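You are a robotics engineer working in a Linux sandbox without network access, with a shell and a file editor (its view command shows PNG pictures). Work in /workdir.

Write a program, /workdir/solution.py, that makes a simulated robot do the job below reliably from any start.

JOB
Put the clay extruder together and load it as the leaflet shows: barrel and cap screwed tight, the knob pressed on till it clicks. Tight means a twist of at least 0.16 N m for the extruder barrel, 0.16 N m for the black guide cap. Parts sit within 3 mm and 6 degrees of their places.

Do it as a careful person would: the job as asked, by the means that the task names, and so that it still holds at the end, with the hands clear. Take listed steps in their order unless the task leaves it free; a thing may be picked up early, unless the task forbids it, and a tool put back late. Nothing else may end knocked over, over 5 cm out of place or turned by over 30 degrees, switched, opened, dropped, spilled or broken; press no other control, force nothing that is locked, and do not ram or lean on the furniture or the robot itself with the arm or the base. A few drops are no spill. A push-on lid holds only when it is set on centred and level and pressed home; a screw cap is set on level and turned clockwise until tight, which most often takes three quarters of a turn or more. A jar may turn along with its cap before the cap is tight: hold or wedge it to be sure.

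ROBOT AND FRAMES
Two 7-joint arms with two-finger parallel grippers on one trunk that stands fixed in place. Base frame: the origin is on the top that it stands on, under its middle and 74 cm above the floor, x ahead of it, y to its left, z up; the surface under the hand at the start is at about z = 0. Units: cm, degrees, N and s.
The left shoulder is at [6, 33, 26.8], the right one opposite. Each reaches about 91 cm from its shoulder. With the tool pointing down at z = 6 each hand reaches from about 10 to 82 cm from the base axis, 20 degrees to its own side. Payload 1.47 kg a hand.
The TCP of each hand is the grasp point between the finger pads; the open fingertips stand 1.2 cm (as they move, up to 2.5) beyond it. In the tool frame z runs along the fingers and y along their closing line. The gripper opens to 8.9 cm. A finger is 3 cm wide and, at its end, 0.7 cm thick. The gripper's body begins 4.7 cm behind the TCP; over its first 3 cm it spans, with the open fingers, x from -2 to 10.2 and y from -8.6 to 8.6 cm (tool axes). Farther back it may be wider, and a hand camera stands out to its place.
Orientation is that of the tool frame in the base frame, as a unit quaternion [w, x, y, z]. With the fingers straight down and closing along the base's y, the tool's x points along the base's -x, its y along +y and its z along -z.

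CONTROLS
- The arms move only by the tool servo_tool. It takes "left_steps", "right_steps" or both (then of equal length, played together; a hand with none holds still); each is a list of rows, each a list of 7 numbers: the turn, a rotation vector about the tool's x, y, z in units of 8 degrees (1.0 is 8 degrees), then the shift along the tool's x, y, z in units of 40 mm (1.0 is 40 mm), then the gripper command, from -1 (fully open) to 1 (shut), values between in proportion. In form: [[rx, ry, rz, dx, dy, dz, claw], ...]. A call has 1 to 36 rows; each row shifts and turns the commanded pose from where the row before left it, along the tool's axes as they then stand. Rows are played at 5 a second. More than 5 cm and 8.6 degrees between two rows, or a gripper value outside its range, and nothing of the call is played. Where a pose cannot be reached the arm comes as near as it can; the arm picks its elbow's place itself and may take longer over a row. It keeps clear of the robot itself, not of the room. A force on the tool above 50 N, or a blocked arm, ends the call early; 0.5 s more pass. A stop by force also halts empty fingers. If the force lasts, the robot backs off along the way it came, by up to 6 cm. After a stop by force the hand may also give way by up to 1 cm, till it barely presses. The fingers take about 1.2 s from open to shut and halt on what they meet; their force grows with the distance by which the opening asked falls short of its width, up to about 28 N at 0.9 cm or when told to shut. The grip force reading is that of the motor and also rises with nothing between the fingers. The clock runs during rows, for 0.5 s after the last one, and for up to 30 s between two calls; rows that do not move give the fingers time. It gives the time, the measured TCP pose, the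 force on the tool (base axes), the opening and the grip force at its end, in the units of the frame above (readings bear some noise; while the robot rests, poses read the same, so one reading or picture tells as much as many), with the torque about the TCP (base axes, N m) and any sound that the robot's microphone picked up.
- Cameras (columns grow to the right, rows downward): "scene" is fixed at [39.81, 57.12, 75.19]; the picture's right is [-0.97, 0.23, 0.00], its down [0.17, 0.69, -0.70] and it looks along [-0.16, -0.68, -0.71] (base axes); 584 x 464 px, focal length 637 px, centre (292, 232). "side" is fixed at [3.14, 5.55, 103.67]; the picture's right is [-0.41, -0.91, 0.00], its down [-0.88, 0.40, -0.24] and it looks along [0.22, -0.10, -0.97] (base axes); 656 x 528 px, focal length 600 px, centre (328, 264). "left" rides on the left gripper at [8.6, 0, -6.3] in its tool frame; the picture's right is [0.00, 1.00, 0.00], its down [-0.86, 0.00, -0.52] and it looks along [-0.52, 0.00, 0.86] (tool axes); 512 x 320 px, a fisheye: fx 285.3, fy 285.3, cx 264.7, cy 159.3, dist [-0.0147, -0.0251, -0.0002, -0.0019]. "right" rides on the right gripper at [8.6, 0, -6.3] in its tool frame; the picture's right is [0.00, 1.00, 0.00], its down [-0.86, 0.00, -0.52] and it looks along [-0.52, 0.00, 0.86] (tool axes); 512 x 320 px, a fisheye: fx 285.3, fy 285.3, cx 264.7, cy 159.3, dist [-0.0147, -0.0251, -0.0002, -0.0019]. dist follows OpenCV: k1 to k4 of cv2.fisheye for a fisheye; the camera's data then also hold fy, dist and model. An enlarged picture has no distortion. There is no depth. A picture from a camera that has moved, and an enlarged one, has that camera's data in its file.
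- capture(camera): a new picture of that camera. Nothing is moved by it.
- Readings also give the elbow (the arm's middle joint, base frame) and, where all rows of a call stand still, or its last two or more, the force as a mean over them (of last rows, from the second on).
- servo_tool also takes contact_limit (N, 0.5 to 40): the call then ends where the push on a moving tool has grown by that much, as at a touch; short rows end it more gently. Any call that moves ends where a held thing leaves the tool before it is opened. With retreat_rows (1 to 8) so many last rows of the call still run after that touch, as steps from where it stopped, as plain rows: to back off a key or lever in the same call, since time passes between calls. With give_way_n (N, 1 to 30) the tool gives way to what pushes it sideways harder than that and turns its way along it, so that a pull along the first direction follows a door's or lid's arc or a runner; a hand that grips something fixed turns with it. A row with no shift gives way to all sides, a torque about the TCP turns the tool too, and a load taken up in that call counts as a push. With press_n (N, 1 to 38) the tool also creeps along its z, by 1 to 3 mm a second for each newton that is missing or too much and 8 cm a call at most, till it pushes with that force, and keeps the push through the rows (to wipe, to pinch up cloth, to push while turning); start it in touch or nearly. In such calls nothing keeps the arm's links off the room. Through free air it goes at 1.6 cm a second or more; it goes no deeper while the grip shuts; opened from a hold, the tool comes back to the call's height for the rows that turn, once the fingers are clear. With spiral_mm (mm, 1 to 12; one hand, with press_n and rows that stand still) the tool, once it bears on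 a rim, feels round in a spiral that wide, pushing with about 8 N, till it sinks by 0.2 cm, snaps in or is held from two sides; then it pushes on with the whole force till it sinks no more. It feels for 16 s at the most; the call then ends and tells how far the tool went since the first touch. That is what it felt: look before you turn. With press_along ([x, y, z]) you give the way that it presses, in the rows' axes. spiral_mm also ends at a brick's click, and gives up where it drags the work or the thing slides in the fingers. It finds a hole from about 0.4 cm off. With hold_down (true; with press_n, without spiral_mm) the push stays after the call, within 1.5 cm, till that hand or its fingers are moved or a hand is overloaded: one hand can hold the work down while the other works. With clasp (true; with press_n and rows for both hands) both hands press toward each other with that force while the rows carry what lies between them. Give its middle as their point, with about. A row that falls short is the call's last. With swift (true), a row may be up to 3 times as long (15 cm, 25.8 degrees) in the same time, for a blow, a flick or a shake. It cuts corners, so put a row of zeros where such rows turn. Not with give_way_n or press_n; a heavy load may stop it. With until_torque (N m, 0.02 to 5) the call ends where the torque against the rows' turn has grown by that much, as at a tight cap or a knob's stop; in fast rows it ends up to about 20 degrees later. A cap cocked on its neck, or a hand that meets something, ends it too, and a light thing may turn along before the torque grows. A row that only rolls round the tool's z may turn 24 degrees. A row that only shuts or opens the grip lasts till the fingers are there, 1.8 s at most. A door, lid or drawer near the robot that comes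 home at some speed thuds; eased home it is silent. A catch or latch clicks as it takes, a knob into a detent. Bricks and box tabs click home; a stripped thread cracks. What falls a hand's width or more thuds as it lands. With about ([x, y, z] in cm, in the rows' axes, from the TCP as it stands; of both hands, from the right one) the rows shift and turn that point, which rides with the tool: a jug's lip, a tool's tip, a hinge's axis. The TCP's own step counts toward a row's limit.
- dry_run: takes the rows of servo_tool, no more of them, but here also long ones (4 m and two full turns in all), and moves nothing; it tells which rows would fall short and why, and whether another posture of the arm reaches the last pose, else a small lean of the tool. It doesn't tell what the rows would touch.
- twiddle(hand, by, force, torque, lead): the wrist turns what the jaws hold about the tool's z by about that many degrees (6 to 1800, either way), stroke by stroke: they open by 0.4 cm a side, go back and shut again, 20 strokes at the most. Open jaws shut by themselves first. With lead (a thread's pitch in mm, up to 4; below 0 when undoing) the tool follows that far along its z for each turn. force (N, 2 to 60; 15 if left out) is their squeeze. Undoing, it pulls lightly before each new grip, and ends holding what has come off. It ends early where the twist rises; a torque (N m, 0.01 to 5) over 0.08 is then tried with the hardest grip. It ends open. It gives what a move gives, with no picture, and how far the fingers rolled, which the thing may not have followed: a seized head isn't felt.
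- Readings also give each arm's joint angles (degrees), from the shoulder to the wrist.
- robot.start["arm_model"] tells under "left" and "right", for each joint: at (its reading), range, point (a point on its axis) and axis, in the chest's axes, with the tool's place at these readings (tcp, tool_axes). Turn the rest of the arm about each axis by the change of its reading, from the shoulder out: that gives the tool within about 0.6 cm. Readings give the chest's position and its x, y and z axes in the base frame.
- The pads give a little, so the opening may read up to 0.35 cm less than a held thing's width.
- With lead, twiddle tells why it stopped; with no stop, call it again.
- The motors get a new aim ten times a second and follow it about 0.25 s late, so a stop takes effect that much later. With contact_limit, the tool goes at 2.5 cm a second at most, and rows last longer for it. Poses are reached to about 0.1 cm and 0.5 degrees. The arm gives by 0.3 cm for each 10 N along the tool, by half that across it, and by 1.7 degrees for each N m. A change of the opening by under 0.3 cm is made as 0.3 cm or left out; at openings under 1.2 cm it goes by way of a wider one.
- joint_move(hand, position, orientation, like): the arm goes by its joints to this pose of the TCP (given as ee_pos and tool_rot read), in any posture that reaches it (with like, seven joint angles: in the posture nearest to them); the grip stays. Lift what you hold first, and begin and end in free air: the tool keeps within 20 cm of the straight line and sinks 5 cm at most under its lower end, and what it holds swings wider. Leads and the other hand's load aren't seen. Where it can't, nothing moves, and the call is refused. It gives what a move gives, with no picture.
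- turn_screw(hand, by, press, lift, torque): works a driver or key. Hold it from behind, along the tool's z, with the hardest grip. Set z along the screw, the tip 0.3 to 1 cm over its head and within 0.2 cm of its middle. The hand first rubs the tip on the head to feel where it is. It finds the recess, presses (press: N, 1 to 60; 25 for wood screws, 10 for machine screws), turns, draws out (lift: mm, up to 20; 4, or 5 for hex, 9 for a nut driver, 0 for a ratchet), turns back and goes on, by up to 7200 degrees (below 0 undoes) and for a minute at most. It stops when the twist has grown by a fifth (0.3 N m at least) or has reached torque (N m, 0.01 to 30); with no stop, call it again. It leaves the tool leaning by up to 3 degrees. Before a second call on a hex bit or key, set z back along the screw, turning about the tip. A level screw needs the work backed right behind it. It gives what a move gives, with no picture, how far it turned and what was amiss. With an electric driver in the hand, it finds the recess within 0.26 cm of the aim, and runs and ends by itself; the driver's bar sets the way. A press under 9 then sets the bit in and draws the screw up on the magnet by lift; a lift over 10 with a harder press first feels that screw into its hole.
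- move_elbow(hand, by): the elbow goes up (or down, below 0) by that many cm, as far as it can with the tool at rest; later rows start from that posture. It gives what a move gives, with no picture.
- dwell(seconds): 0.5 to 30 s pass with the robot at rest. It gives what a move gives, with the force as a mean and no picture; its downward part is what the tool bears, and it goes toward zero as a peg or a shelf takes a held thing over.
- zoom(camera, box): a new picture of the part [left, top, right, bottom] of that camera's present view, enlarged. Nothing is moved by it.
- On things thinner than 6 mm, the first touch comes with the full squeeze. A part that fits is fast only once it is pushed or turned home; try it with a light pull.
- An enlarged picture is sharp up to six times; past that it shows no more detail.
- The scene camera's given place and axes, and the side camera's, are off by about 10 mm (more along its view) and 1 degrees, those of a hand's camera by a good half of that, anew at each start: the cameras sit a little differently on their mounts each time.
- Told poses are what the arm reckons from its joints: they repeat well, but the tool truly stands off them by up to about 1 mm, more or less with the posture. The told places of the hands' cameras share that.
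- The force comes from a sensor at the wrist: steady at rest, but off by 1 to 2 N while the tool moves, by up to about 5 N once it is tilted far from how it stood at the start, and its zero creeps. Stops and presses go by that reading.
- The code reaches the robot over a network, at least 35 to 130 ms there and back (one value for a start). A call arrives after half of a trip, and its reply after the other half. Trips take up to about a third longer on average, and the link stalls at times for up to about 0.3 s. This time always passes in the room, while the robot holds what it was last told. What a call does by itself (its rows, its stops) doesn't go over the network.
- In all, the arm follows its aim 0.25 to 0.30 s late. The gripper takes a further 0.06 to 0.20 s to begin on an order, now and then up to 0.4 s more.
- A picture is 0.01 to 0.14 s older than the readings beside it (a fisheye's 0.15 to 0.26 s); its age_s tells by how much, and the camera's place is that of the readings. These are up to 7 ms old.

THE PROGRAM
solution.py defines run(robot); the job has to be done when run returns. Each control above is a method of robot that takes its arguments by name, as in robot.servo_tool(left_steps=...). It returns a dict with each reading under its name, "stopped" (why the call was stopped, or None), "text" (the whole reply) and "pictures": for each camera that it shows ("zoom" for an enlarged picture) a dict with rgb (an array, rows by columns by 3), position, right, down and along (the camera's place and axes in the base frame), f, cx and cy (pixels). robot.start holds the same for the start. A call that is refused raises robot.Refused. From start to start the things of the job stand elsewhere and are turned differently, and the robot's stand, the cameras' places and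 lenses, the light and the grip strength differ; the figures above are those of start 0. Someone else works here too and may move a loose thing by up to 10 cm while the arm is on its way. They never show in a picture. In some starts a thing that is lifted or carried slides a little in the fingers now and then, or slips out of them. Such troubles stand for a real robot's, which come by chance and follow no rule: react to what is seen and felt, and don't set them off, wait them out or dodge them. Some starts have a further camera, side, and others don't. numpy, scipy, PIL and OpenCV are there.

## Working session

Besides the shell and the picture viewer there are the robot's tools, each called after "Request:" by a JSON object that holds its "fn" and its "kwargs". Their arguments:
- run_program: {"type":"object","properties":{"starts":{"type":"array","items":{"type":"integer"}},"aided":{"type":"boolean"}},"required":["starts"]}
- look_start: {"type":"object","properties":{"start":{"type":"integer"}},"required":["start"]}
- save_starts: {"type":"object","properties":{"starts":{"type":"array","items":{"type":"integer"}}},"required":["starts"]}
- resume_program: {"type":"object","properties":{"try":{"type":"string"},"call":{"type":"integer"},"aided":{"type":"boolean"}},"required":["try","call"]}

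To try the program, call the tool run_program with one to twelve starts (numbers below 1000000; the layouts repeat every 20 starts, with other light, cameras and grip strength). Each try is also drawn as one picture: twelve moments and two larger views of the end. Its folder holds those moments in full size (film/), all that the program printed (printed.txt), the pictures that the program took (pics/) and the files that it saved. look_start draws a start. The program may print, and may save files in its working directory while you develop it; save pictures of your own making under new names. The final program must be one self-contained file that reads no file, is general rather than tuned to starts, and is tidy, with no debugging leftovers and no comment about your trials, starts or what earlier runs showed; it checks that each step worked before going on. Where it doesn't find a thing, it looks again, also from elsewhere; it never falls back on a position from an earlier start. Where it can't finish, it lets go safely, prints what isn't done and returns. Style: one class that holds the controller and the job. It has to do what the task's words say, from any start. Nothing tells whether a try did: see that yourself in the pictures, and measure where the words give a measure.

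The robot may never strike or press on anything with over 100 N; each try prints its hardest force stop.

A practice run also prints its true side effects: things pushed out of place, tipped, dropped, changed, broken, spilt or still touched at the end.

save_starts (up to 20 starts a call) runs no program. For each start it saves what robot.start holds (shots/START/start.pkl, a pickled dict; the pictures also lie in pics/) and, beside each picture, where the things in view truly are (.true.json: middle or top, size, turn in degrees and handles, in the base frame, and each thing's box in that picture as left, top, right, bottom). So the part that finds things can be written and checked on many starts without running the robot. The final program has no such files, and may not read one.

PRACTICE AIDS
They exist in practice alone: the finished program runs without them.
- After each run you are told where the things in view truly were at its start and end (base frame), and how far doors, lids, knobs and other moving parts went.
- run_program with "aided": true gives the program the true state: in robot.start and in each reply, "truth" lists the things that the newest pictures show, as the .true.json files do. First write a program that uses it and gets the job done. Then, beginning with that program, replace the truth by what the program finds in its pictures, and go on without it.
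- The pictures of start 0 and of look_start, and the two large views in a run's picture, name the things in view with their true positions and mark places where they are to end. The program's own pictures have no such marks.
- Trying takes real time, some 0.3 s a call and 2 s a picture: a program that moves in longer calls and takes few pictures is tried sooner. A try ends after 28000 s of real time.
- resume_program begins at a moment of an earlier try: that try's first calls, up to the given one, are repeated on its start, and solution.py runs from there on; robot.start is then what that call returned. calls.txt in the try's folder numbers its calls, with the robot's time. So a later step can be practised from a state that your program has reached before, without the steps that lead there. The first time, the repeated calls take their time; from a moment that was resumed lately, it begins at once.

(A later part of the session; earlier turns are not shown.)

```bash
cd /workdir && ls && wc -l src/*.py && cat build.sh && cat src/a_head.py src/b_parts.py
```

```text
build.sh
dev
pics
runs
shots
solution.py
src
start0
tmp
  113 src/a_head.py
  113 src/b_parts.py
  378 src/c_motion.py
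  399 src/d_vision.py
  185 src/e_look.py
  254 src/f_handle.py
  187 src/g_job.py
 1629 total
#!/bin/sh
# build.sh [dev hook]: join the sources into solution.py
cd /workdir; cat src/*.py $1 > solution.py; python3 -c "import solution"
"""Put the clay extruder together and load it, in the order of its leaflet.

Units are cm, degrees, N and N m. A pose is a 4 x 4 matrix in the base frame; a
part's own frame has its origin under its middle and its z along its axis.
"""
import heapq
from contextlib import suppress
from itertools import islice, product
from types import SimpleNamespace

import cv2
import numpy as np
from scipy.spatial import ConvexHull
from scipy.spatial.transform import Rotation

HANDS = ("left", "right")
OTHER = {"left": "right", "right": "left"}
UP = np.array([0.0, 0.0, 1.0])
WIDE_OPEN = 8.88
TRAVEL_FLOOR = 8.0  # hands and loads travel above every loose thing
WORK_RADIUS = 56.0  # how far from the stand a loose thing is looked for
HOVER = 11.0  # how far above a grip the hand takes its first look
DESCENT = (HOVER, 5, 2.5, 0)
LEEWAY = 1.8  # how much wider than a thing the fingers open
TIGHT = 0.26  # the twist to which threads are tightened, well over the 0.16 N m asked for
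ATTEMPTS = 10  # for each part


class Trouble(Exception):
    """A step did not go as it should."""


def pose(shift=(0, 0, 0), turn=(0, 0, 0)):
    """The pose with this origin and this rotation vector."""
    matrix = np.eye(4)
    matrix[:3, :3] = Rotation.from_rotvec(np.radians(turn)).as_matrix()
    matrix[:3, 3] = shift
    return matrix


def turn_of(matrix):
    """The rotation vector of a pose."""
    return Rotation.from_matrix(matrix[..., :3, :3]).as_rotvec(degrees=True)


def apply(matrix, points):
    """Points carried by a pose, or by each of a stack of poses."""
    return points @ np.swapaxes(matrix[..., :3, :3], -1, -2) + matrix[..., None, :3, 3]


def moved(matrix, shift):
    """A pose shifted along the base's axes."""
    return pose(shift) @ matrix


def raised(tool, height):
    """A tool pose that much higher, reached without moving along the fingers' closing line."""
    way = UP - tool[:3, 1] * tool[2, 1]
    return moved(tool, way * height / way[2])


def unit(vector):
    return vector / np.linalg.norm(vector)


def downward(point, yaw, tilt=0.0):
    """A tool pose with the fingers down, leant by tilt about their closing line."""
    return pose(point, (0, 0, yaw)) @ pose(turn=(0, 180 + tilt, 0))


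def heading(vector):
    return np.degrees(np.arctan2(vector[1], vector[0]))


def lathe(*profile, centre=(0.0, 0.0), sides=64):
    """Corners of the convex body of revolution through these (radius, height)."""
    angle = np.linspace(0, 2 * np.pi, sides, endpoint=False)
    return np.vstack([np.c_[centre[0] + r * np.cos(angle), centre[1] + r * np.sin(angle),
                            np.full(len(angle), z)] for r, z in profile])


def slab(xs, ys, zs, corner=0.06):
    """Corners of a box whose upright edges are rounded."""
    ring = lathe((corner, 0.0), sides=32)[:, :2]
    ring += np.where(ring >= 0, [xs[1] - corner, ys[1] - corner], [xs[0] + corner, ys[0] + corner])
    return np.vstack([np.c_[ring, np.full(len(ring), z)] for z in zs])


def prism(at, half=(0.0, 0.0), rounding=0.0, heights=(0.0, 1.0), offset=0.0):
    """An upright obstacle: a rectangle round a pose's origin, grown by rounding."""
    axis = at[:2, 0] / np.linalg.norm(at[:2, 0])
    return [*(at[:2, 3] + offset * axis), *axis, *half, rounding, *heights]


def fingertip(opening):
    """How far the fingertips stand beyond the TCP; they swing on 5.5 cm links."""
    return np.sqrt(5.5 ** 2 - (opening / 2 - 0.9) ** 2) - 3.0


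# The right arm as spheres (link, x, y, z from its foot with all joints at zero, radius).
# The left arm is its mirror image.
ARM_SPHERES = np.array([
    (0, 0, 0, 3, 5.2), (0, 0, 0, 8, 5.2), (0, 0, 0, 13, 5.2), (0, 0, 0, 18, 5.2),
    (1, 0, 0, 23, 5.2), (1, 0, -1, 26.8, 5.5), (1, 0, 6.5, 26.8, 5.5),
    (2, 0, 7, 33, 5.5), (2, 0, 6, 40, 5.5), (2, 0, 0, 41, 5.5),
    (3, 0, 0, 48, 5.3), (3, 2, 0, 53, 5.3), (3, 5.25, 0, 56, 5.5),
    (4, 5.25, -6.5, 56, 5.2), (4, 1.5, -6, 61, 5), (4, -2.5, -5, 66, 5), (4, -2.5, 0, 66, 5),
    (4, -2.5, 0, 71, 4.8), (5, -2.5, 0, 76, 4.8), (5, -2.5, -3.5, 81, 4.4),
    (5, -2.5, -6, 86, 4.2), (5, -2.5, -6, 90.3, 4.4),
    (6, -2.5, 2, 90.3, 4.8), (6, -6.3, 0, 91.5, 4.6), (6, -10.1, 0, 93, 4.6)])
MAST_SPHERES = np.array([(-0.24 * (z - 12), 0, z, 2.8) for z in range(13, 110, 3)])
ROBOT_PRISMS = [prism(pose(), rounding=5.1, heights=(0, 10)),
                prism(pose(), (8.6, 2.3), 0.5, (9.5, 12.7), offset=-2.4)]
# The fixed trunk and the flange of an arm's foot, as far as they hide the table from a camera.
FLANGE_SPHERES = np.insert(lathe((5.2, 0.5), sides=22), 3, 1.1, axis=1)
TRUNK_SPHERES = np.array([(0, 0, z, 5.0) for z in (0, 3, 6, 8)] + [(x, 0, 11, 3.0) for x in (-6, -2, 2, 4.5)])


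def shape(colour, pieces, pinch=0.0, holds=(), rests=((0, 0),), marks=(), round_=True, coloured=None):
    """What is known of a thing.

    pieces are its convex solids, of which the first `coloured` have its colour; marks are flat
    outlines on it. pinch is how high above its foot the fingertips end when it is taken standing.
    holds are the places where it can be taken (height along its axis, width), and rests the ways
    in which it can lie (tilt, height of its origin); of both, the usual one comes first.
    """
    corners = np.vstack(pieces)
    spheres = []
    for piece in pieces:
        low, high = piece.min(axis=0), piece.max(axis=0)
        radius = (high - low).min() / 2
        steps = [np.linspace(a + radius, b - radius, int((b - a) / (2 * radius) + 0.95)) for a, b in zip(low, high)]
        centres = np.stack(np.meshgrid(*steps), axis=-1).reshape(-1, 3)
        if round_:
            spans = np.maximum(np.hypot(centres[:, :1], centres[:, 1:2]), 1e-6)
            centres[:, :2] *= np.minimum(1, (high[0] - radius) / spans)
        spheres.append(np.c_[centres, np.full(len(centres), radius)])
    faces = [np.unique(ConvexHull(piece).equations.round(4), axis=0) for piece in pieces]
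    return SimpleNamespace(colour=colour, pieces=pieces, marks=list(marks), pinch=pinch, holds=holds, rests=rests,
                           round=round_, coloured=coloured or len(pieces), corners=corners, faces=faces,
                           height=corners[:, 2].max(), spheres=np.vstack(spheres))


UNSEEN, WOOD, PALE, BLACK, BROWN, RED, ORANGE, GREEN, YELLOW, BLUE = range(10)
DISC = [lathe((1.7, 0), (1.8, 0.1), (1.8, 1.3), (1.7, 1.4))]
PLUG = [lathe((1.48, 0), (1.6, 0.12), (1.6, 2.3), (1.48, 2.42))]
SQUARE_HOLE = np.array([(x, y, 1.4) for x in (-0.6, 0.6) for y in (-0.6, 0.6)])
PLUG_HOLDS = ((1.2, 3.2), (2.2, 3.2))
PARTS = {
    "dish": shape(PALE, [np.vstack([slab((-5.37, 5.37), (-2.37, 2.37), (0,), 0.45),
                                    slab((-5.5, 5.5), (-2.5, 2.5), (0.2, 1.8), 0.58)])], 0.6, ((1.1, 5.0), (1.5, 5.0)),
                  marks=[slab((-5.24, -5.22), (-1.9, 1.9), (1.8,), 0.01)], round_=False),
    "die": shape(RED, DISC, 0.7, ((0.7, 3.6), (1.4, 3.6)), ((0, 0), (90, 1.8)), [SQUARE_HOLE]),
    "barrel": shape(PALE, [lathe((2.6, 0), (2.7, 0.1), (2.7, 2.04), (2.2, 2.5)),
                           lathe((2.2, 2.5), (2.2, 7.2), (2.12, 8.0))],
                    4.6, ((5.2, 4.4), (6.8, 4.4), (1.0, 5.4)), ((95, 2.85), (0, 0), (180, 8.0)),
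                    [lathe((1.7, 8.0)), lathe((2.24, 0))]),
    "brown plug": shape(BROWN, PLUG, 1.1, PLUG_HOLDS, ((0, 0), (90, 1.6))),
    "white plug": shape(PALE, PLUG, 1.1, PLUG_HOLDS, ((0, 0), (90, 1.6))),
    "plunger": shape(BLACK, [lathe((1.57, 0), (1.65, 0.08), (1.65, 1.07)), lathe((0.6, 1.07), (0.6, 5.9)),
                             lathe((0.4, 5.9), (0.4, 6.7), (0.3, 6.8))],
                     2.4, ((4.2, 1.2), (0.55, 3.3)), ((0, 0), (102, 1.84)), coloured=1),
    "cap": shape(BLACK, [lathe((2.75, 0), (2.8, 0.05), (2.8, 1.55), (2.75, 1.6))],
                 0.35, ((0.8, 5.6), (1.4, 5.6)), ((0, 0), (90, 2.8), (180, 1.6))),
    "knob": shape(ORANGE, [lathe((1.8, 0), (1.9, 0.1), (1.9, 1.48), (1.62, 1.97), (0.81, 2.14), (0.1, 2.2))],
                  0.25, ((0.8, 3.8), (1.3, 3.8)), ((0, 0), (90, 1.9), (180, 2.2))),
    "green die": shape(GREEN, DISC),
    "yellow die": shape(YELLOW, DISC),
    # The stand's origin is under its collar, and its x points to the post.
    "stand": shape(BLUE, [slab((-8.47, 6.17), (-4.975, 4.975), (0, 0.8)), slab((-1.1, 1.1), (-7.17, 7.17), (0, 0.62)),
                          slab((3.65, 5.78), (-1.52, 1.52), (0.8, 5.89)), slab((2.5, 5.78), (-1.52, 1.52), (4.88, 5.89)),
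                          lathe((3.19, 4.88), (3.19, 5.89)), lathe((2.14, 5.89), (2.14, 6.86), (2.09, 6.91)),
                          lathe((0.4, 0.62), (0.4, 0.9), centre=(0, 6.19)),
                          lathe((0.4, 0.62), (0.4, 0.9), centre=(0, -6.19))], round_=False, coloured=5),
}
LOOSE = [name for name in PARTS if name != "stand"]
REVERSIBLE = ("die", "brown plug", "white plug")
# Where each part ends, in the stand's frame.
SEATS = {"dish": pose((-1.95, 0, 0.8)), "die": pose(UP * 6.32), "barrel": pose(UP * 6.0), "brown plug": pose(UP * 7.72),
         "white plug": pose(UP * 10.12), "plunger": pose(UP * 12.52), "cap": pose(UP * 13.2), "knob": pose(UP * 18.5)}
# How high a part's foot is where it first can touch the extruder, and where the fingers have taken it far enough.
ENTRIES = {"die": (6.9, 6.4), "barrel": (7.0, 6.5), "brown plug": (14.0, 13.5), "white plug": (14.0, 13.5),
           "plunger": (14.0, 12.55), "cap": (19.4, 13.75), "knob": (19.4, 18.62)}
# The barrel's tube as staves, so that a camera can look into its mouth.
STAVE = np.array([(x, side * 0.2 * x, z) for x in (1.85, 2.1) for side in (-1, 1) for z in (0, 7.9)])
STAVES = [ConvexHull(apply(pose(turn=(0, 0, yaw)), STAVE)).equations for yaw in np.arange(0, 360, 22.5)]
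# The leaflet's origin is the middle of its lower edge; its x points to its back.
LEAFLET = np.array([(x, y, z) for y in (-21, 21) for x, z in ((0, 0), (14.1, 26.5), (19.3, 26.5), (19.3, 0))])
# Colours as (red less green, blue less green, brightness), in logarithms and against the table's wood.
COLOURS = np.float32([
           (WOOD, 0, 0, 0), (WOOD, 0, 0, -0.4), (WOOD, -0.04, 0.06, 0), (PALE, -0.18, 0.26, 0.35),
           (PALE, -0.16, 0.22, 0.0), (BLACK, -0.2, 0.3, -0.6), (BLACK, -0.12, 0.2, -0.9),
           (BROWN, 0.27, 0.03, -0.33), (BROWN, 0.24, 0.04, -0.7), (RED, 0.5, 0.2, -0.3),
           (RED, 0.27, 0.2, -0.05), (RED, 0.55, 0.2, -0.7), (ORANGE, 0.37, -0.27, -0.1),
           (ORANGE, 0.25, -0.14, 0.05), (GREEN, -0.52, -0.05, -0.2), (YELLOW, 0, -0.36, 0.05),
           (BLUE, -0.46, 0.6, -0.15), (BLUE, -0.46, 0.6, -0.6)])
TINTS = np.float32([(1, 0, 1 / 3), (-1, -1, 1 / 3), (0, 1, 1 / 3)])
# Where each hand looks from above, as (hand, x, y, yaw).
STATIONS = {hand: [(hand, x, side * y, side * yaw) for x, y, yaw in
                   ((30, 24, 0), (36, -4, 0), (20, 2, 0), (46, 12, 0), (34, 34, 60), (34, 0, 180), (20, 20, -60))]
            for hand, side in (("left", 1), ("right", -1))}


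class Extruder:
    """Controller and job."""

    def __init__(self, robot):
        self.robot = robot
        self.state = robot.start
        self.random = np.random.default_rng(0)
        self.arms = {hand: self.read_arm(hand) for hand in HANDS}
        self.claws = {hand: -1.0 for hand in HANDS}
        self.loads = {hand: None for hand in HANDS}
        self.aims = {hand: self.tool(hand) for hand in HANDS}
        self.mounts = {hand: self.read_mount(hand) for hand in HANDS}
        self.stands = {}
        self.rays = {}
        self.lenses = {hand: self.view(hand, robot.start["pictures"][hand]) for hand in HANDS}
        self.busy = None
        self.balked = {hand: [] for hand in HANDS}
        self.stand = self.leaflet = None
        self.things = {}
        self.parted = {}  # where each thing last left the fingers
        self.fitted = {}
        self.open_floor = {(x, y, r + 2) for hand in HANDS for x, y, _, r in self.body(hand)}
        self.open_floor.update((*arm.foot[:2], 14) for arm in self.arms.values())
```

```bash
cd /workdir && cat src/c_motion.py
```

```text
    # ---- kinematics ----

    def read_arm(self, hand):
        """One arm's joints, tool and spheres as they stand at the start."""
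        start = self.robot.start
        model = start["arm_model"][hand]
        chest = pose(start["chest position"])
        chest[:3, :3] = np.array(start["chest axes"]).T
        axes = np.array(model["axis"]) @ chest[:3, :3].T
        axes /= np.linalg.norm(axes, axis=1, keepdims=True)
        tool = pose(model["tcp"], Rotation.from_matrix(np.array(model["tool_axes"]).T).as_rotvec(degrees=True))
        arm = SimpleNamespace(at=np.array(model["at"]), limits=np.array(model["range"]), axes=axes,
                              points=apply(chest, np.array(model["point"])), tool=chest @ tool)
        arm.foot = arm.points[0] * [1, 1, 0]
        upright = self.links(arm, np.zeros((1, 7)))[0, ARM_SPHERES[:, 0].astype(int)]
        centres = ARM_SPHERES[:, 1:4] * [1, -np.sign(arm.foot[1]), 1] + arm.foot
        arm.centres = apply(np.linalg.inv(upright), centres[:, None])
        return arm

    @staticmethod
    def links(arm, joints):
        """For each row of joint angles, how each link has moved since the start."""
        frames = np.tile(np.eye(4), (len(joints), 8, 1, 1))
        turns = np.radians(joints - arm.at)[..., None] * arm.axes
        turns = Rotation.from_rotvec(turns.reshape(-1, 3)).as_matrix().reshape(-1, 7, 3, 3)
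        frames[:, 1:, :3, :3] = turns
        frames[:, 1:, :3, 3] = arm.points - np.einsum("njab,jb->nja", turns, arm.points)
        for joint in range(1, 8):
            frames[:, joint] = frames[:, joint - 1] @ frames[:, joint]
        return frames

    def tools(self, hand, joints):
        arm = self.arms[hand]
        return self.links(arm, np.atleast_2d(joints))[:, 7] @ arm.tool

    def solve(self, hand, joints, goals, freedom=1.0, rounds=12):
        """Joint angles near those given that put the tool at the goals, and whether they do."""
        arm = self.arms[hand]
        joints = np.array(joints, float)
        for _ in range(rounds):
            frames = self.links(arm, joints)
            tool = frames[:, 7] @ arm.tool
            axes = np.einsum("njab,jb->nja", frames[:, :7, :3, :3], arm.axes)
            points = apply(frames[:, :7], arm.points[:, None])[:, :, 0]
            twist = turn_of(goals[..., :3, :3] @ np.swapaxes(tool[:, :3, :3], 1, 2))
            error = np.c_[goals[..., :3, 3] - tool[:, :3, 3], 30 * np.radians(twist)]
            slope = np.concatenate([np.cross(axes, tool[:, None, :3, 3] - points), 30 * axes], axis=2)
            slope *= np.reshape(freedom, (-1, 1))
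            pull = np.linalg.solve(np.swapaxes(slope, 1, 2) @ slope + np.eye(6), error[..., None])
            step = np.degrees(slope @ pull)[..., 0] * freedom
            joints += step * 30 / np.maximum(np.abs(step).max(axis=1, keepdims=True), 30)
        return joints, np.linalg.norm(error, axis=1) < 0.1

    def postures(self, hand, goals):
        """Several postures for each goal, with the elbow in different places."""
        arm = self.arms[hand]
        seeds = np.array([[-swivel, 0, swivel, 100, 0, wrist, 0]
                          for swivel, wrist in ((0, 80), (30, 80), (-30, 80), (60, 80), (-60, 80), (0, -20))])
        owner = np.repeat(np.arange(len(goals)), len(seeds))
        joints = np.tile(seeds, (len(goals), 1)).astype(float)
        wrists = goals[owner, :3, 3] - 24 * goals[owner, :3, 2] - arm.foot
        joints[:, 0] += heading(wrists.T) * arm.axes[0, 2]
        tool = self.tools(hand, joints)
        across = np.einsum("na,nab->bn", goals[owner, :3, 0], tool[:, :3, :2])
        joints[:, 6] = heading(across) * np.sign(arm.axes[6] @ arm.tool[:3, 2])
        joints, _ = self.solve(hand, joints, goals[owner], np.array([1, 1, 0.15, 1, 1, 1, 1]), rounds=14)
        joints, reached = self.solve(hand, joints, goals[owner], rounds=4)
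        joints = (joints + 180) % 360 - 180
        good = reached & (self.joint_room(hand, joints) > 0)
        return joints[good], owner[good]

    def joint_room(self, hand, joints):
        """Degrees left to the nearest joint limit, less a reserve."""
        limits = self.arms[hand].limits
        return np.minimum(joints - limits[:, 0], limits[:, 1] - joints).min(axis=-1) - 6

    # ---- clearance ----

    @staticmethod
    def hand_spheres(opening, load=None):
        """The gripper, its camera and its load as spheres (x, y, z, radius) in the tool frame."""
        tip, pad = fingertip(opening), opening / 2
        finger = [(x, pad + 0.4, tip - back, 0.5) for x in (-1.1, 0, 1.1) for back in (0.5, 1.6, 2.8)]
        finger += [(0, pad + 0.6, tip - 2, 1.0), (0, pad + 1, tip - 4.4, 1.5), (0, pad + 2.7, tip - 5.9, 1.3),
                   (0, pad + 3.7, tip - 6.3 - opening / 6, 1.5), (0.5, 2.7, -7, 2.9), (0, 1.8, -11.5, 3.8)]
        middle = [(0.5, 0, -7, 2.9), (0, 0, -16, 4.6), (-4.2, 0, -9.9, 2.5), (6, 0, -10.7, 1.3), (9.2, 0, -8.2, 2.5)]
        spheres = np.vstack([finger, np.array(finger) * [1, -1, 1, 1], middle])
        if load is not None:
            filling = PARTS[load.name].spheres
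            spheres = np.vstack([spheres, np.c_[apply(load.pose, filling[:, :3]), filling[:, 3]]])
        return spheres

    def arm_spheres(self, hand, joints):
        """Centres of one arm's spheres for each row of joint angles, and its tool poses."""
        arm = self.arms[hand]
        frames = self.links(arm, np.atleast_2d(joints))
        centres = apply(frames[:, ARM_SPHERES[:, 0].astype(int)], arm.centres)[:, :, 0]
        return centres, frames[:, 7] @ arm.tool

    def body(self, hand, folded=False):
        """One arm with its hand, as spheres where it now stands or where it would be folded up."""
        centres, tools = self.arm_spheres(hand, self.folds(hand)[0] if folded else self.joints(hand))
        spheres = self.hand_spheres(self.opening(hand))
        return np.vstack([np.c_[centres[0], ARM_SPHERES[:, 4]],
                          np.c_[apply(tools[0] if folded else self.tool(hand), spheres[:, :3]), spheres[:, 3]]])

    def prisms(self, skip=()):
        """Everything low that stands on the table, except what is named."""
        found = list(ROBOT_PRISMS)
        if "feet" not in skip:  # the berth that the robot keeps round its arms' feet
            found += [prism(pose(arm.foot), rounding=radius, heights=(0, top))
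                      for arm in self.arms.values() for radius, top in ((7.5, 15.5), (6.3, 30))]
        if self.stand is not None and "stand" not in skip:
            found += [prism(self.stand, (7.35, 5), 0, (0, 1.1), offset=-1.15),
                      prism(self.stand, (1.2, 7.2), 0, (0, 0.9)), prism(self.stand, (2.3, 1.6), 0, (0, 5.9), 3.5),
                      prism(self.stand, rounding=3.2, heights=(4.8, 6.9))]
            found += [piece for name, at in self.fitted.items() for piece in self.footprint(name, at)]
        for name, at in self.things.items():
            if name not in skip:
                found += self.footprint(name, at)
        return np.array(found)

    @staticmethod
    def footprint(name, at):
        """A part at a pose, as one prism for each of its convex pieces."""
        found = []
        for piece in PARTS[name].pieces:
            corners = apply(at, piece)
            middle, size, yaw = cv2.minAreaRect(corners[:, :2].astype(np.float32))
            rounding = min(size) / 2 if name != "dish" and abs(at[2, 2]) > 0.9 else 0.0
            found.append(prism(pose((*middle, 0), (0, 0, yaw)), np.array(size) / 2 - rounding, rounding,
                               (corners[:, 2].min(), corners[:, 2].max())))
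        return found

    def room(self):
        """Half planes round the area that the robot and the things have shown to be free of walls."""
        self.open_floor.update((*at[:2, 3].round(), 16) for at in self.things.values())
        ring = np.vstack([lathe((r, 0), centre=(x, y), sides=16)[:, :2] for x, y, r in self.open_floor])
        behind = np.array([-1.0, 0.0]) if self.stand is None else -self.stand[:2, 0]
        return ConvexHull(np.vstack([ring, ring + 40 * behind])).equations

    def gaps(self, hand, centres, radii, skip=(), floor=0.0):
        """For each set of spheres, its distance from each obstacle but the hand's own arm."""
        x, y, z = np.moveaxis(centres.astype(np.float32), -1, 0)
        found = [z - floor]
        for px, py, cos, sin, half_x, half_y, rounding, low, high in self.prisms(skip).astype(np.float32):
            along = np.abs((x - px) * cos + (y - py) * sin) - half_x
            across = np.abs((y - py) * cos - (x - px) * sin) - half_y
            side = np.hypot(np.maximum(along, 0), np.maximum(across, 0)) - rounding
            found.append(np.hypot(np.maximum(side, 0), np.maximum(np.maximum(low - z, z - high), 0)))
        walls = self.room()
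        found.append(2 - (centres[..., :2] @ walls[:, :2].T + walls[:, 2]).max(axis=-1))
        if self.leaflet is not None:
            faces = ConvexHull(apply(self.leaflet, LEAFLET)).equations
            found.append((centres @ faces[:, :3].T + faces[:, 3]).max(axis=-1) - 0.7)
        others = np.vstack([self.body(OTHER[hand], folded=OTHER[hand] == self.busy), MAST_SPHERES])
        squares = (centres ** 2).sum(-1)[..., None] - 2 * centres @ others[:, :3].T + (others[:, :3] ** 2).sum(-1)
        found.append((np.sqrt(np.maximum(squares, 0)) - others[:, 3]).min(axis=-1) - 1.0)
        return np.stack([(gap - radii).min(axis=-1) for gap in found], axis=-1)

    def arm_gaps(self, hand, joints, spheres):
        """Clearance of the arm's links from each obstacle, and of its far end from its own shoulder."""
        centres, tools = self.arm_spheres(hand, joints)
        link, radii = ARM_SPHERES[:, 0], ARM_SPHERES[:, 4]
        outer = self.gaps(hand, centres[:, link >= 2], radii[link >= 2] + 1, ["feet"], TRAVEL_FLOOR - 2)
        far = np.concatenate([centres[:, link >= 5], apply(tools, spheres[:, :3])], axis=1)
        far_radii = np.r_[radii[link >= 5], spheres[:, 3]]
        spans = np.linalg.norm(far[:, :, None] - centres[:, None, link <= 2], axis=-1)
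        return np.c_[outer, (spans - far_radii[:, None] - radii[link <= 2]).min(axis=(1, 2)) - 0.5]

    def travel_gaps(self, hand, joints):
        """Clearance of the whole arm with its load from each obstacle, as it must be kept on the way."""
        spheres = self.hand_spheres(self.opening(hand), self.loads[hand])
        floor = TRAVEL_FLOOR if self.leaflet is not None else 27.0
        centres = apply(self.tools(hand, joints), spheres[:, :3])
        return np.c_[self.arm_gaps(hand, joints, spheres), self.gaps(hand, centres, spheres[:, 3], floor=floor - 1.5)]

    # ---- planning ----

    def rank(self, hand, paths, costs, spheres, skip=(), least=0.2, tries=40):
        """Of several tool paths, those that this arm can follow: (cost, index, first posture), best first."""
        paths = np.asarray(paths)
        between = paths[:, :-1].copy()
        between[..., 3] = (between[..., 3] + paths[:, 1:, :, 3]) / 2
        centres = apply(np.concatenate([paths, between], axis=1), spheres[:, :3])
        gap = self.gaps(hand, centres, spheres[:, 3], skip, floor=-50).min(axis=(1, 2))
        clear = (gap > least) & ((centres[..., 2] - spheres[:, 3]).min(axis=(1, 2)) > -0.05)
        costs = np.asarray(costs) + 2 * np.maximum(2 - gap, 0) ** 2
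        for balked in self.balked[hand]:
            costs += 8 * (np.linalg.norm((paths - balked) * [4, 4, 4, 1], axis=(2, 3)).min(axis=1) < 3.5)
        kept = np.array([index for index in np.argsort(costs) if clear[index]][:tries], int)
        if not len(kept):
            return []
        joints, owner = self.postures(hand, paths[kept, -1])
        owner = kept[owner]
        gap, room = np.full(len(owner), np.inf), np.full(len(owner), np.inf)
        for stage in reversed(range(paths.shape[1] if len(owner) else 0)):
            joints, reached = self.solve(hand, joints, paths[owner, stage])
            gap = np.minimum(gap, self.arm_gaps(hand, joints, spheres).min(axis=1))
            room = np.minimum(room, np.where(reached, self.joint_room(hand, joints), -1))
            room = np.minimum(room, joints[:, 3] - 25)  # a stretched elbow steers badly
        cost = costs[owner] + 0.5 * np.maximum(3 - gap, 0) ** 2 + 0.01 * np.maximum(25 - room, 0) ** 2
        cost += 0.004 * np.abs(joints - self.joints(hand)).sum(axis=1) + 0.01 * np.abs(joints[:, [2, 4]]).sum(axis=1)
        best = {}
        for row in np.argsort(cost):
            if gap[row] > 0 and room[row] > 0:
                best.setdefault(owner[row], (cost[row], owner[row], joints[row]))
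        return list(best.values())

    def route(self, hand, goal):
        """Postures to pass through, each joined to the next by a clear straight line of the joints."""
        nodes = np.array([self.joints(hand), goal])
        ends = self.travel_gaps(hand, nodes)

        def clear(a, b):
            share = np.linspace(0, 1, int(np.abs(nodes[a] - nodes[b]).max() / 2) + 3)[:, None]
            line = nodes[a] + share * (nodes[b] - nodes[a])
            from_ends = np.abs(line[:, None] - nodes[:2]).max(axis=2)
            need = np.minimum((ends - 0.2 + from_ends[..., None] / 15).min(axis=1), 1.5)
            return (self.travel_gaps(hand, line) > need).all()

        if clear(0, 1):
            return [goal]
        tools = self.tools(hand, nodes)
        shifts = [(0, 0, 6), (0, 0, 14), (0, 0, 24), (8, 0, 12), (-8, 0, 12), (0, 10, 12), (0, -10, 12)]
        near, reached = self.solve(hand, np.repeat(nodes, len(shifts), axis=0),
                                   np.array([moved(tool, shift) for tool in tools for shift in shifts]))
        middle = nodes.mean(axis=0)
        blends = middle + (nodes[1] - middle) * self.random.uniform(-1.1, 1.1, (120, 7))
        blends += self.random.normal(0, 1, (120, 7)) * [20, 20, 10, 25, 10, 20, 30]
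        extra = np.vstack([near[reached], blends])
        extra = extra[(self.joint_room(hand, extra) > 0) & (self.travel_gaps(hand, extra).min(axis=1) > 0.3)]
        nodes = np.vstack([nodes, extra[:60]])
        lengths = np.linalg.norm((nodes[:, None] - nodes) * [1, 1, 1, 1, 0.7, 0.7, 0.3], axis=2)
        queue, done = [(0.0, 0.0, [0])], set()
        for _ in range(600):
            if not queue:
                break
            _, length, chain = heapq.heappop(queue)
            last = chain[-1]
            if last in done or (len(chain) > 1 and not clear(chain[-2], last)):
                continue
            if last == 1:
                return list(nodes[chain[1:]])
            done.add(last)
            for node in set(range(len(nodes))) - done:
                further = length + lengths[last, node] + 15
                heapq.heappush(queue, (further + 1.5 * lengths[node, 1], further, chain + [node]))
        return None

    # ---- moving ----

    def call(self, control, **arguments):
        """Run a control and keep its readings."""
        try:
            reply = getattr(self.robot, control)(**arguments)
        except self.robot.Refused as refusal:
            raise Trouble(f"{control} was refused ({refusal})") from refusal
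        if "left_ee_pos" in reply:
            self.state = reply
        return reply

    def tool(self, hand):
        w, x, y, z = self.state[hand + "_tool_rot"]
        return pose(self.state[hand + "_ee_pos"], Rotation.from_quat([x, y, z, w]).as_rotvec(degrees=True))

    def joints(self, hand):
        return np.array(self.state[hand + "_joint angles"])

    def opening(self, hand):
        return self.state[hand + "_opening"]

    def rest(self, seconds=0.5):
        self.call("dwell", seconds=seconds)

    def rows(self, hand, goal, stride):
        """Rows that take the tool to the goal in a straight line, stride cm at a time."""
        start = self.aims[hand]
        twist, shift = turn_of(np.linalg.inv(start) @ goal), goal[:3, 3] - start[:3, 3]
        count = int(max(np.linalg.norm(shift) / stride, np.linalg.norm(twist) / 6)) + 1
        axes = [(start @ pose(turn=twist * row / count))[:3, :3] for row in range(count)]
        return [[*(twist / count / 8).tolist(), *(shift @ turned / count / 4).tolist(), self.claws[hand]]
                for turned in axes]

    def still(self, hand, count):
        return [[0.0] * 6 + [self.claws[hand]]] * count

    def play(self, hand, rows, **options):
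        """Play rows; tells why they were stopped, if they were."""
        for first in range(0, len(rows), 36):
            stopped = self.call("servo_tool", **{hand + "_steps": rows[first:first + 36]}, **options)["stopped"]
            if stopped:
                return stopped
        return None

    def head_for(self, hand, goal, stride, **options):
        """Take the tool straight toward a pose; tells why it was stopped, if it was."""
        way = (goal - self.aims[hand])[:3, 3]
        stopped = self.play(hand, self.rows(hand, goal, stride) + self.still(hand, 1), **options)
        short = way * ((goal - self.tool(hand))[:3, 3] @ way) / (way @ way + 1e-9)
        self.aims[hand] = moved(goal, -short) if stopped else goal
        if self.distance(self.tool(hand), self.aims[hand]) > 0.3:
            self.aims[hand] = self.tool(hand)
        return stopped

    @staticmethod
    def distance(one, other):
        """How far two poses are apart, a degree counting as a millimetre."""
        miss = np.linalg.inv(one) @ other
        return max(np.linalg.norm(miss[:3, 3]), 0.1 * np.linalg.norm(turn_of(miss)))

    def move(self, hand, goal, stride=3.0, **options):
        """Take the tool straight to a pose through free air."""
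        for _ in range(3):
            stopped = self.head_for(hand, goal, stride, **options)
            if stopped:
                raise Trouble(f"the {hand} hand was {stopped}")
            if self.distance(self.tool(hand), goal) < 0.16:
                return
            self.aims[hand] = self.tool(hand)
        if self.distance(self.tool(hand), goal) > 0.4:
            self.balked[hand].append(goal)
            raise Trouble(f"the {hand} hand falls short")

    def set_opening(self, hand, opening):
        """Ask the fingers for an opening and wait till they rest."""
        self.claws[hand] = float(np.clip(1 - 2 * opening / WIDE_OPEN, -1, 1))
        self.play(hand, self.still(hand, 3))

    def travel(self, hand, goal):
        """Take the arm to a posture by a clear route, with the other arm out of the way."""
        if self.busy != hand:
            if self.busy is not None:
                self.park(self.busy)
            self.busy = hand
        return self.follow(hand, goal)

    def follow(self, hand, goal):
        """Take the arm to a posture; tells whether there was a clear route that the robot would take."""
        route = self.route(hand, goal)
        for posture in route or ():
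            for step in self.legs(hand, self.joints(hand), posture):
                tool = self.tools(hand, step)[0]
                x, y, z, w = Rotation.from_matrix(tool[:3, :3]).as_quat().tolist()
                try:
                    stopped = self.call("joint_move", hand=hand, position=tool[:3, 3].tolist(),
                                        orientation=[w, x, y, z], like=step.tolist())["stopped"]
                except Trouble:
                    return False
                self.aims[hand] = self.tool(hand) if stopped else tool
                if stopped:
                    raise Trouble(f"the {hand} arm was stopped: {stopped}")
        return route is not None

    def legs(self, hand, start, goal):
        """Cut a line of the joints into legs along which the tool goes nearly straight."""
        share = np.linspace(0, 1, 9)[:, None]
        points = self.tools(hand, start + share * (goal - start))[:, :3, 3]
        if np.linalg.norm(points - points[0] - share * (points[-1] - points[0]), axis=1).max() < 4.5:
            return [goal]
        middle = (start + goal) / 2
        return self.legs(hand, start, middle) + self.legs(hand, middle, goal)

    def folds(self, hand):
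        """Postures in which an arm waits, high over its own foot."""
        arm = self.arms[hand]
        inward = -np.sign(arm.foot[1]) * arm.axes[0, 2]
        return np.array([[inward * swing, lean, 0, bend, 0, 60, np.clip(self.joints(hand)[6], -150, 150)]
                         for swing in (0, 12, 25) for lean, bend in ((-30, 75), (-20, 60))])

    def park(self, hand):
        folds = self.folds(hand)
        gaps = np.minimum(self.travel_gaps(hand, folds).min(axis=1), 2.5)
        if not any(self.follow(hand, folds[index]) for index in np.argsort(-gaps, kind="stable")):
            raise Trouble(f"the {hand} arm cannot fold up")
        if self.busy == hand:
            self.busy = None
```

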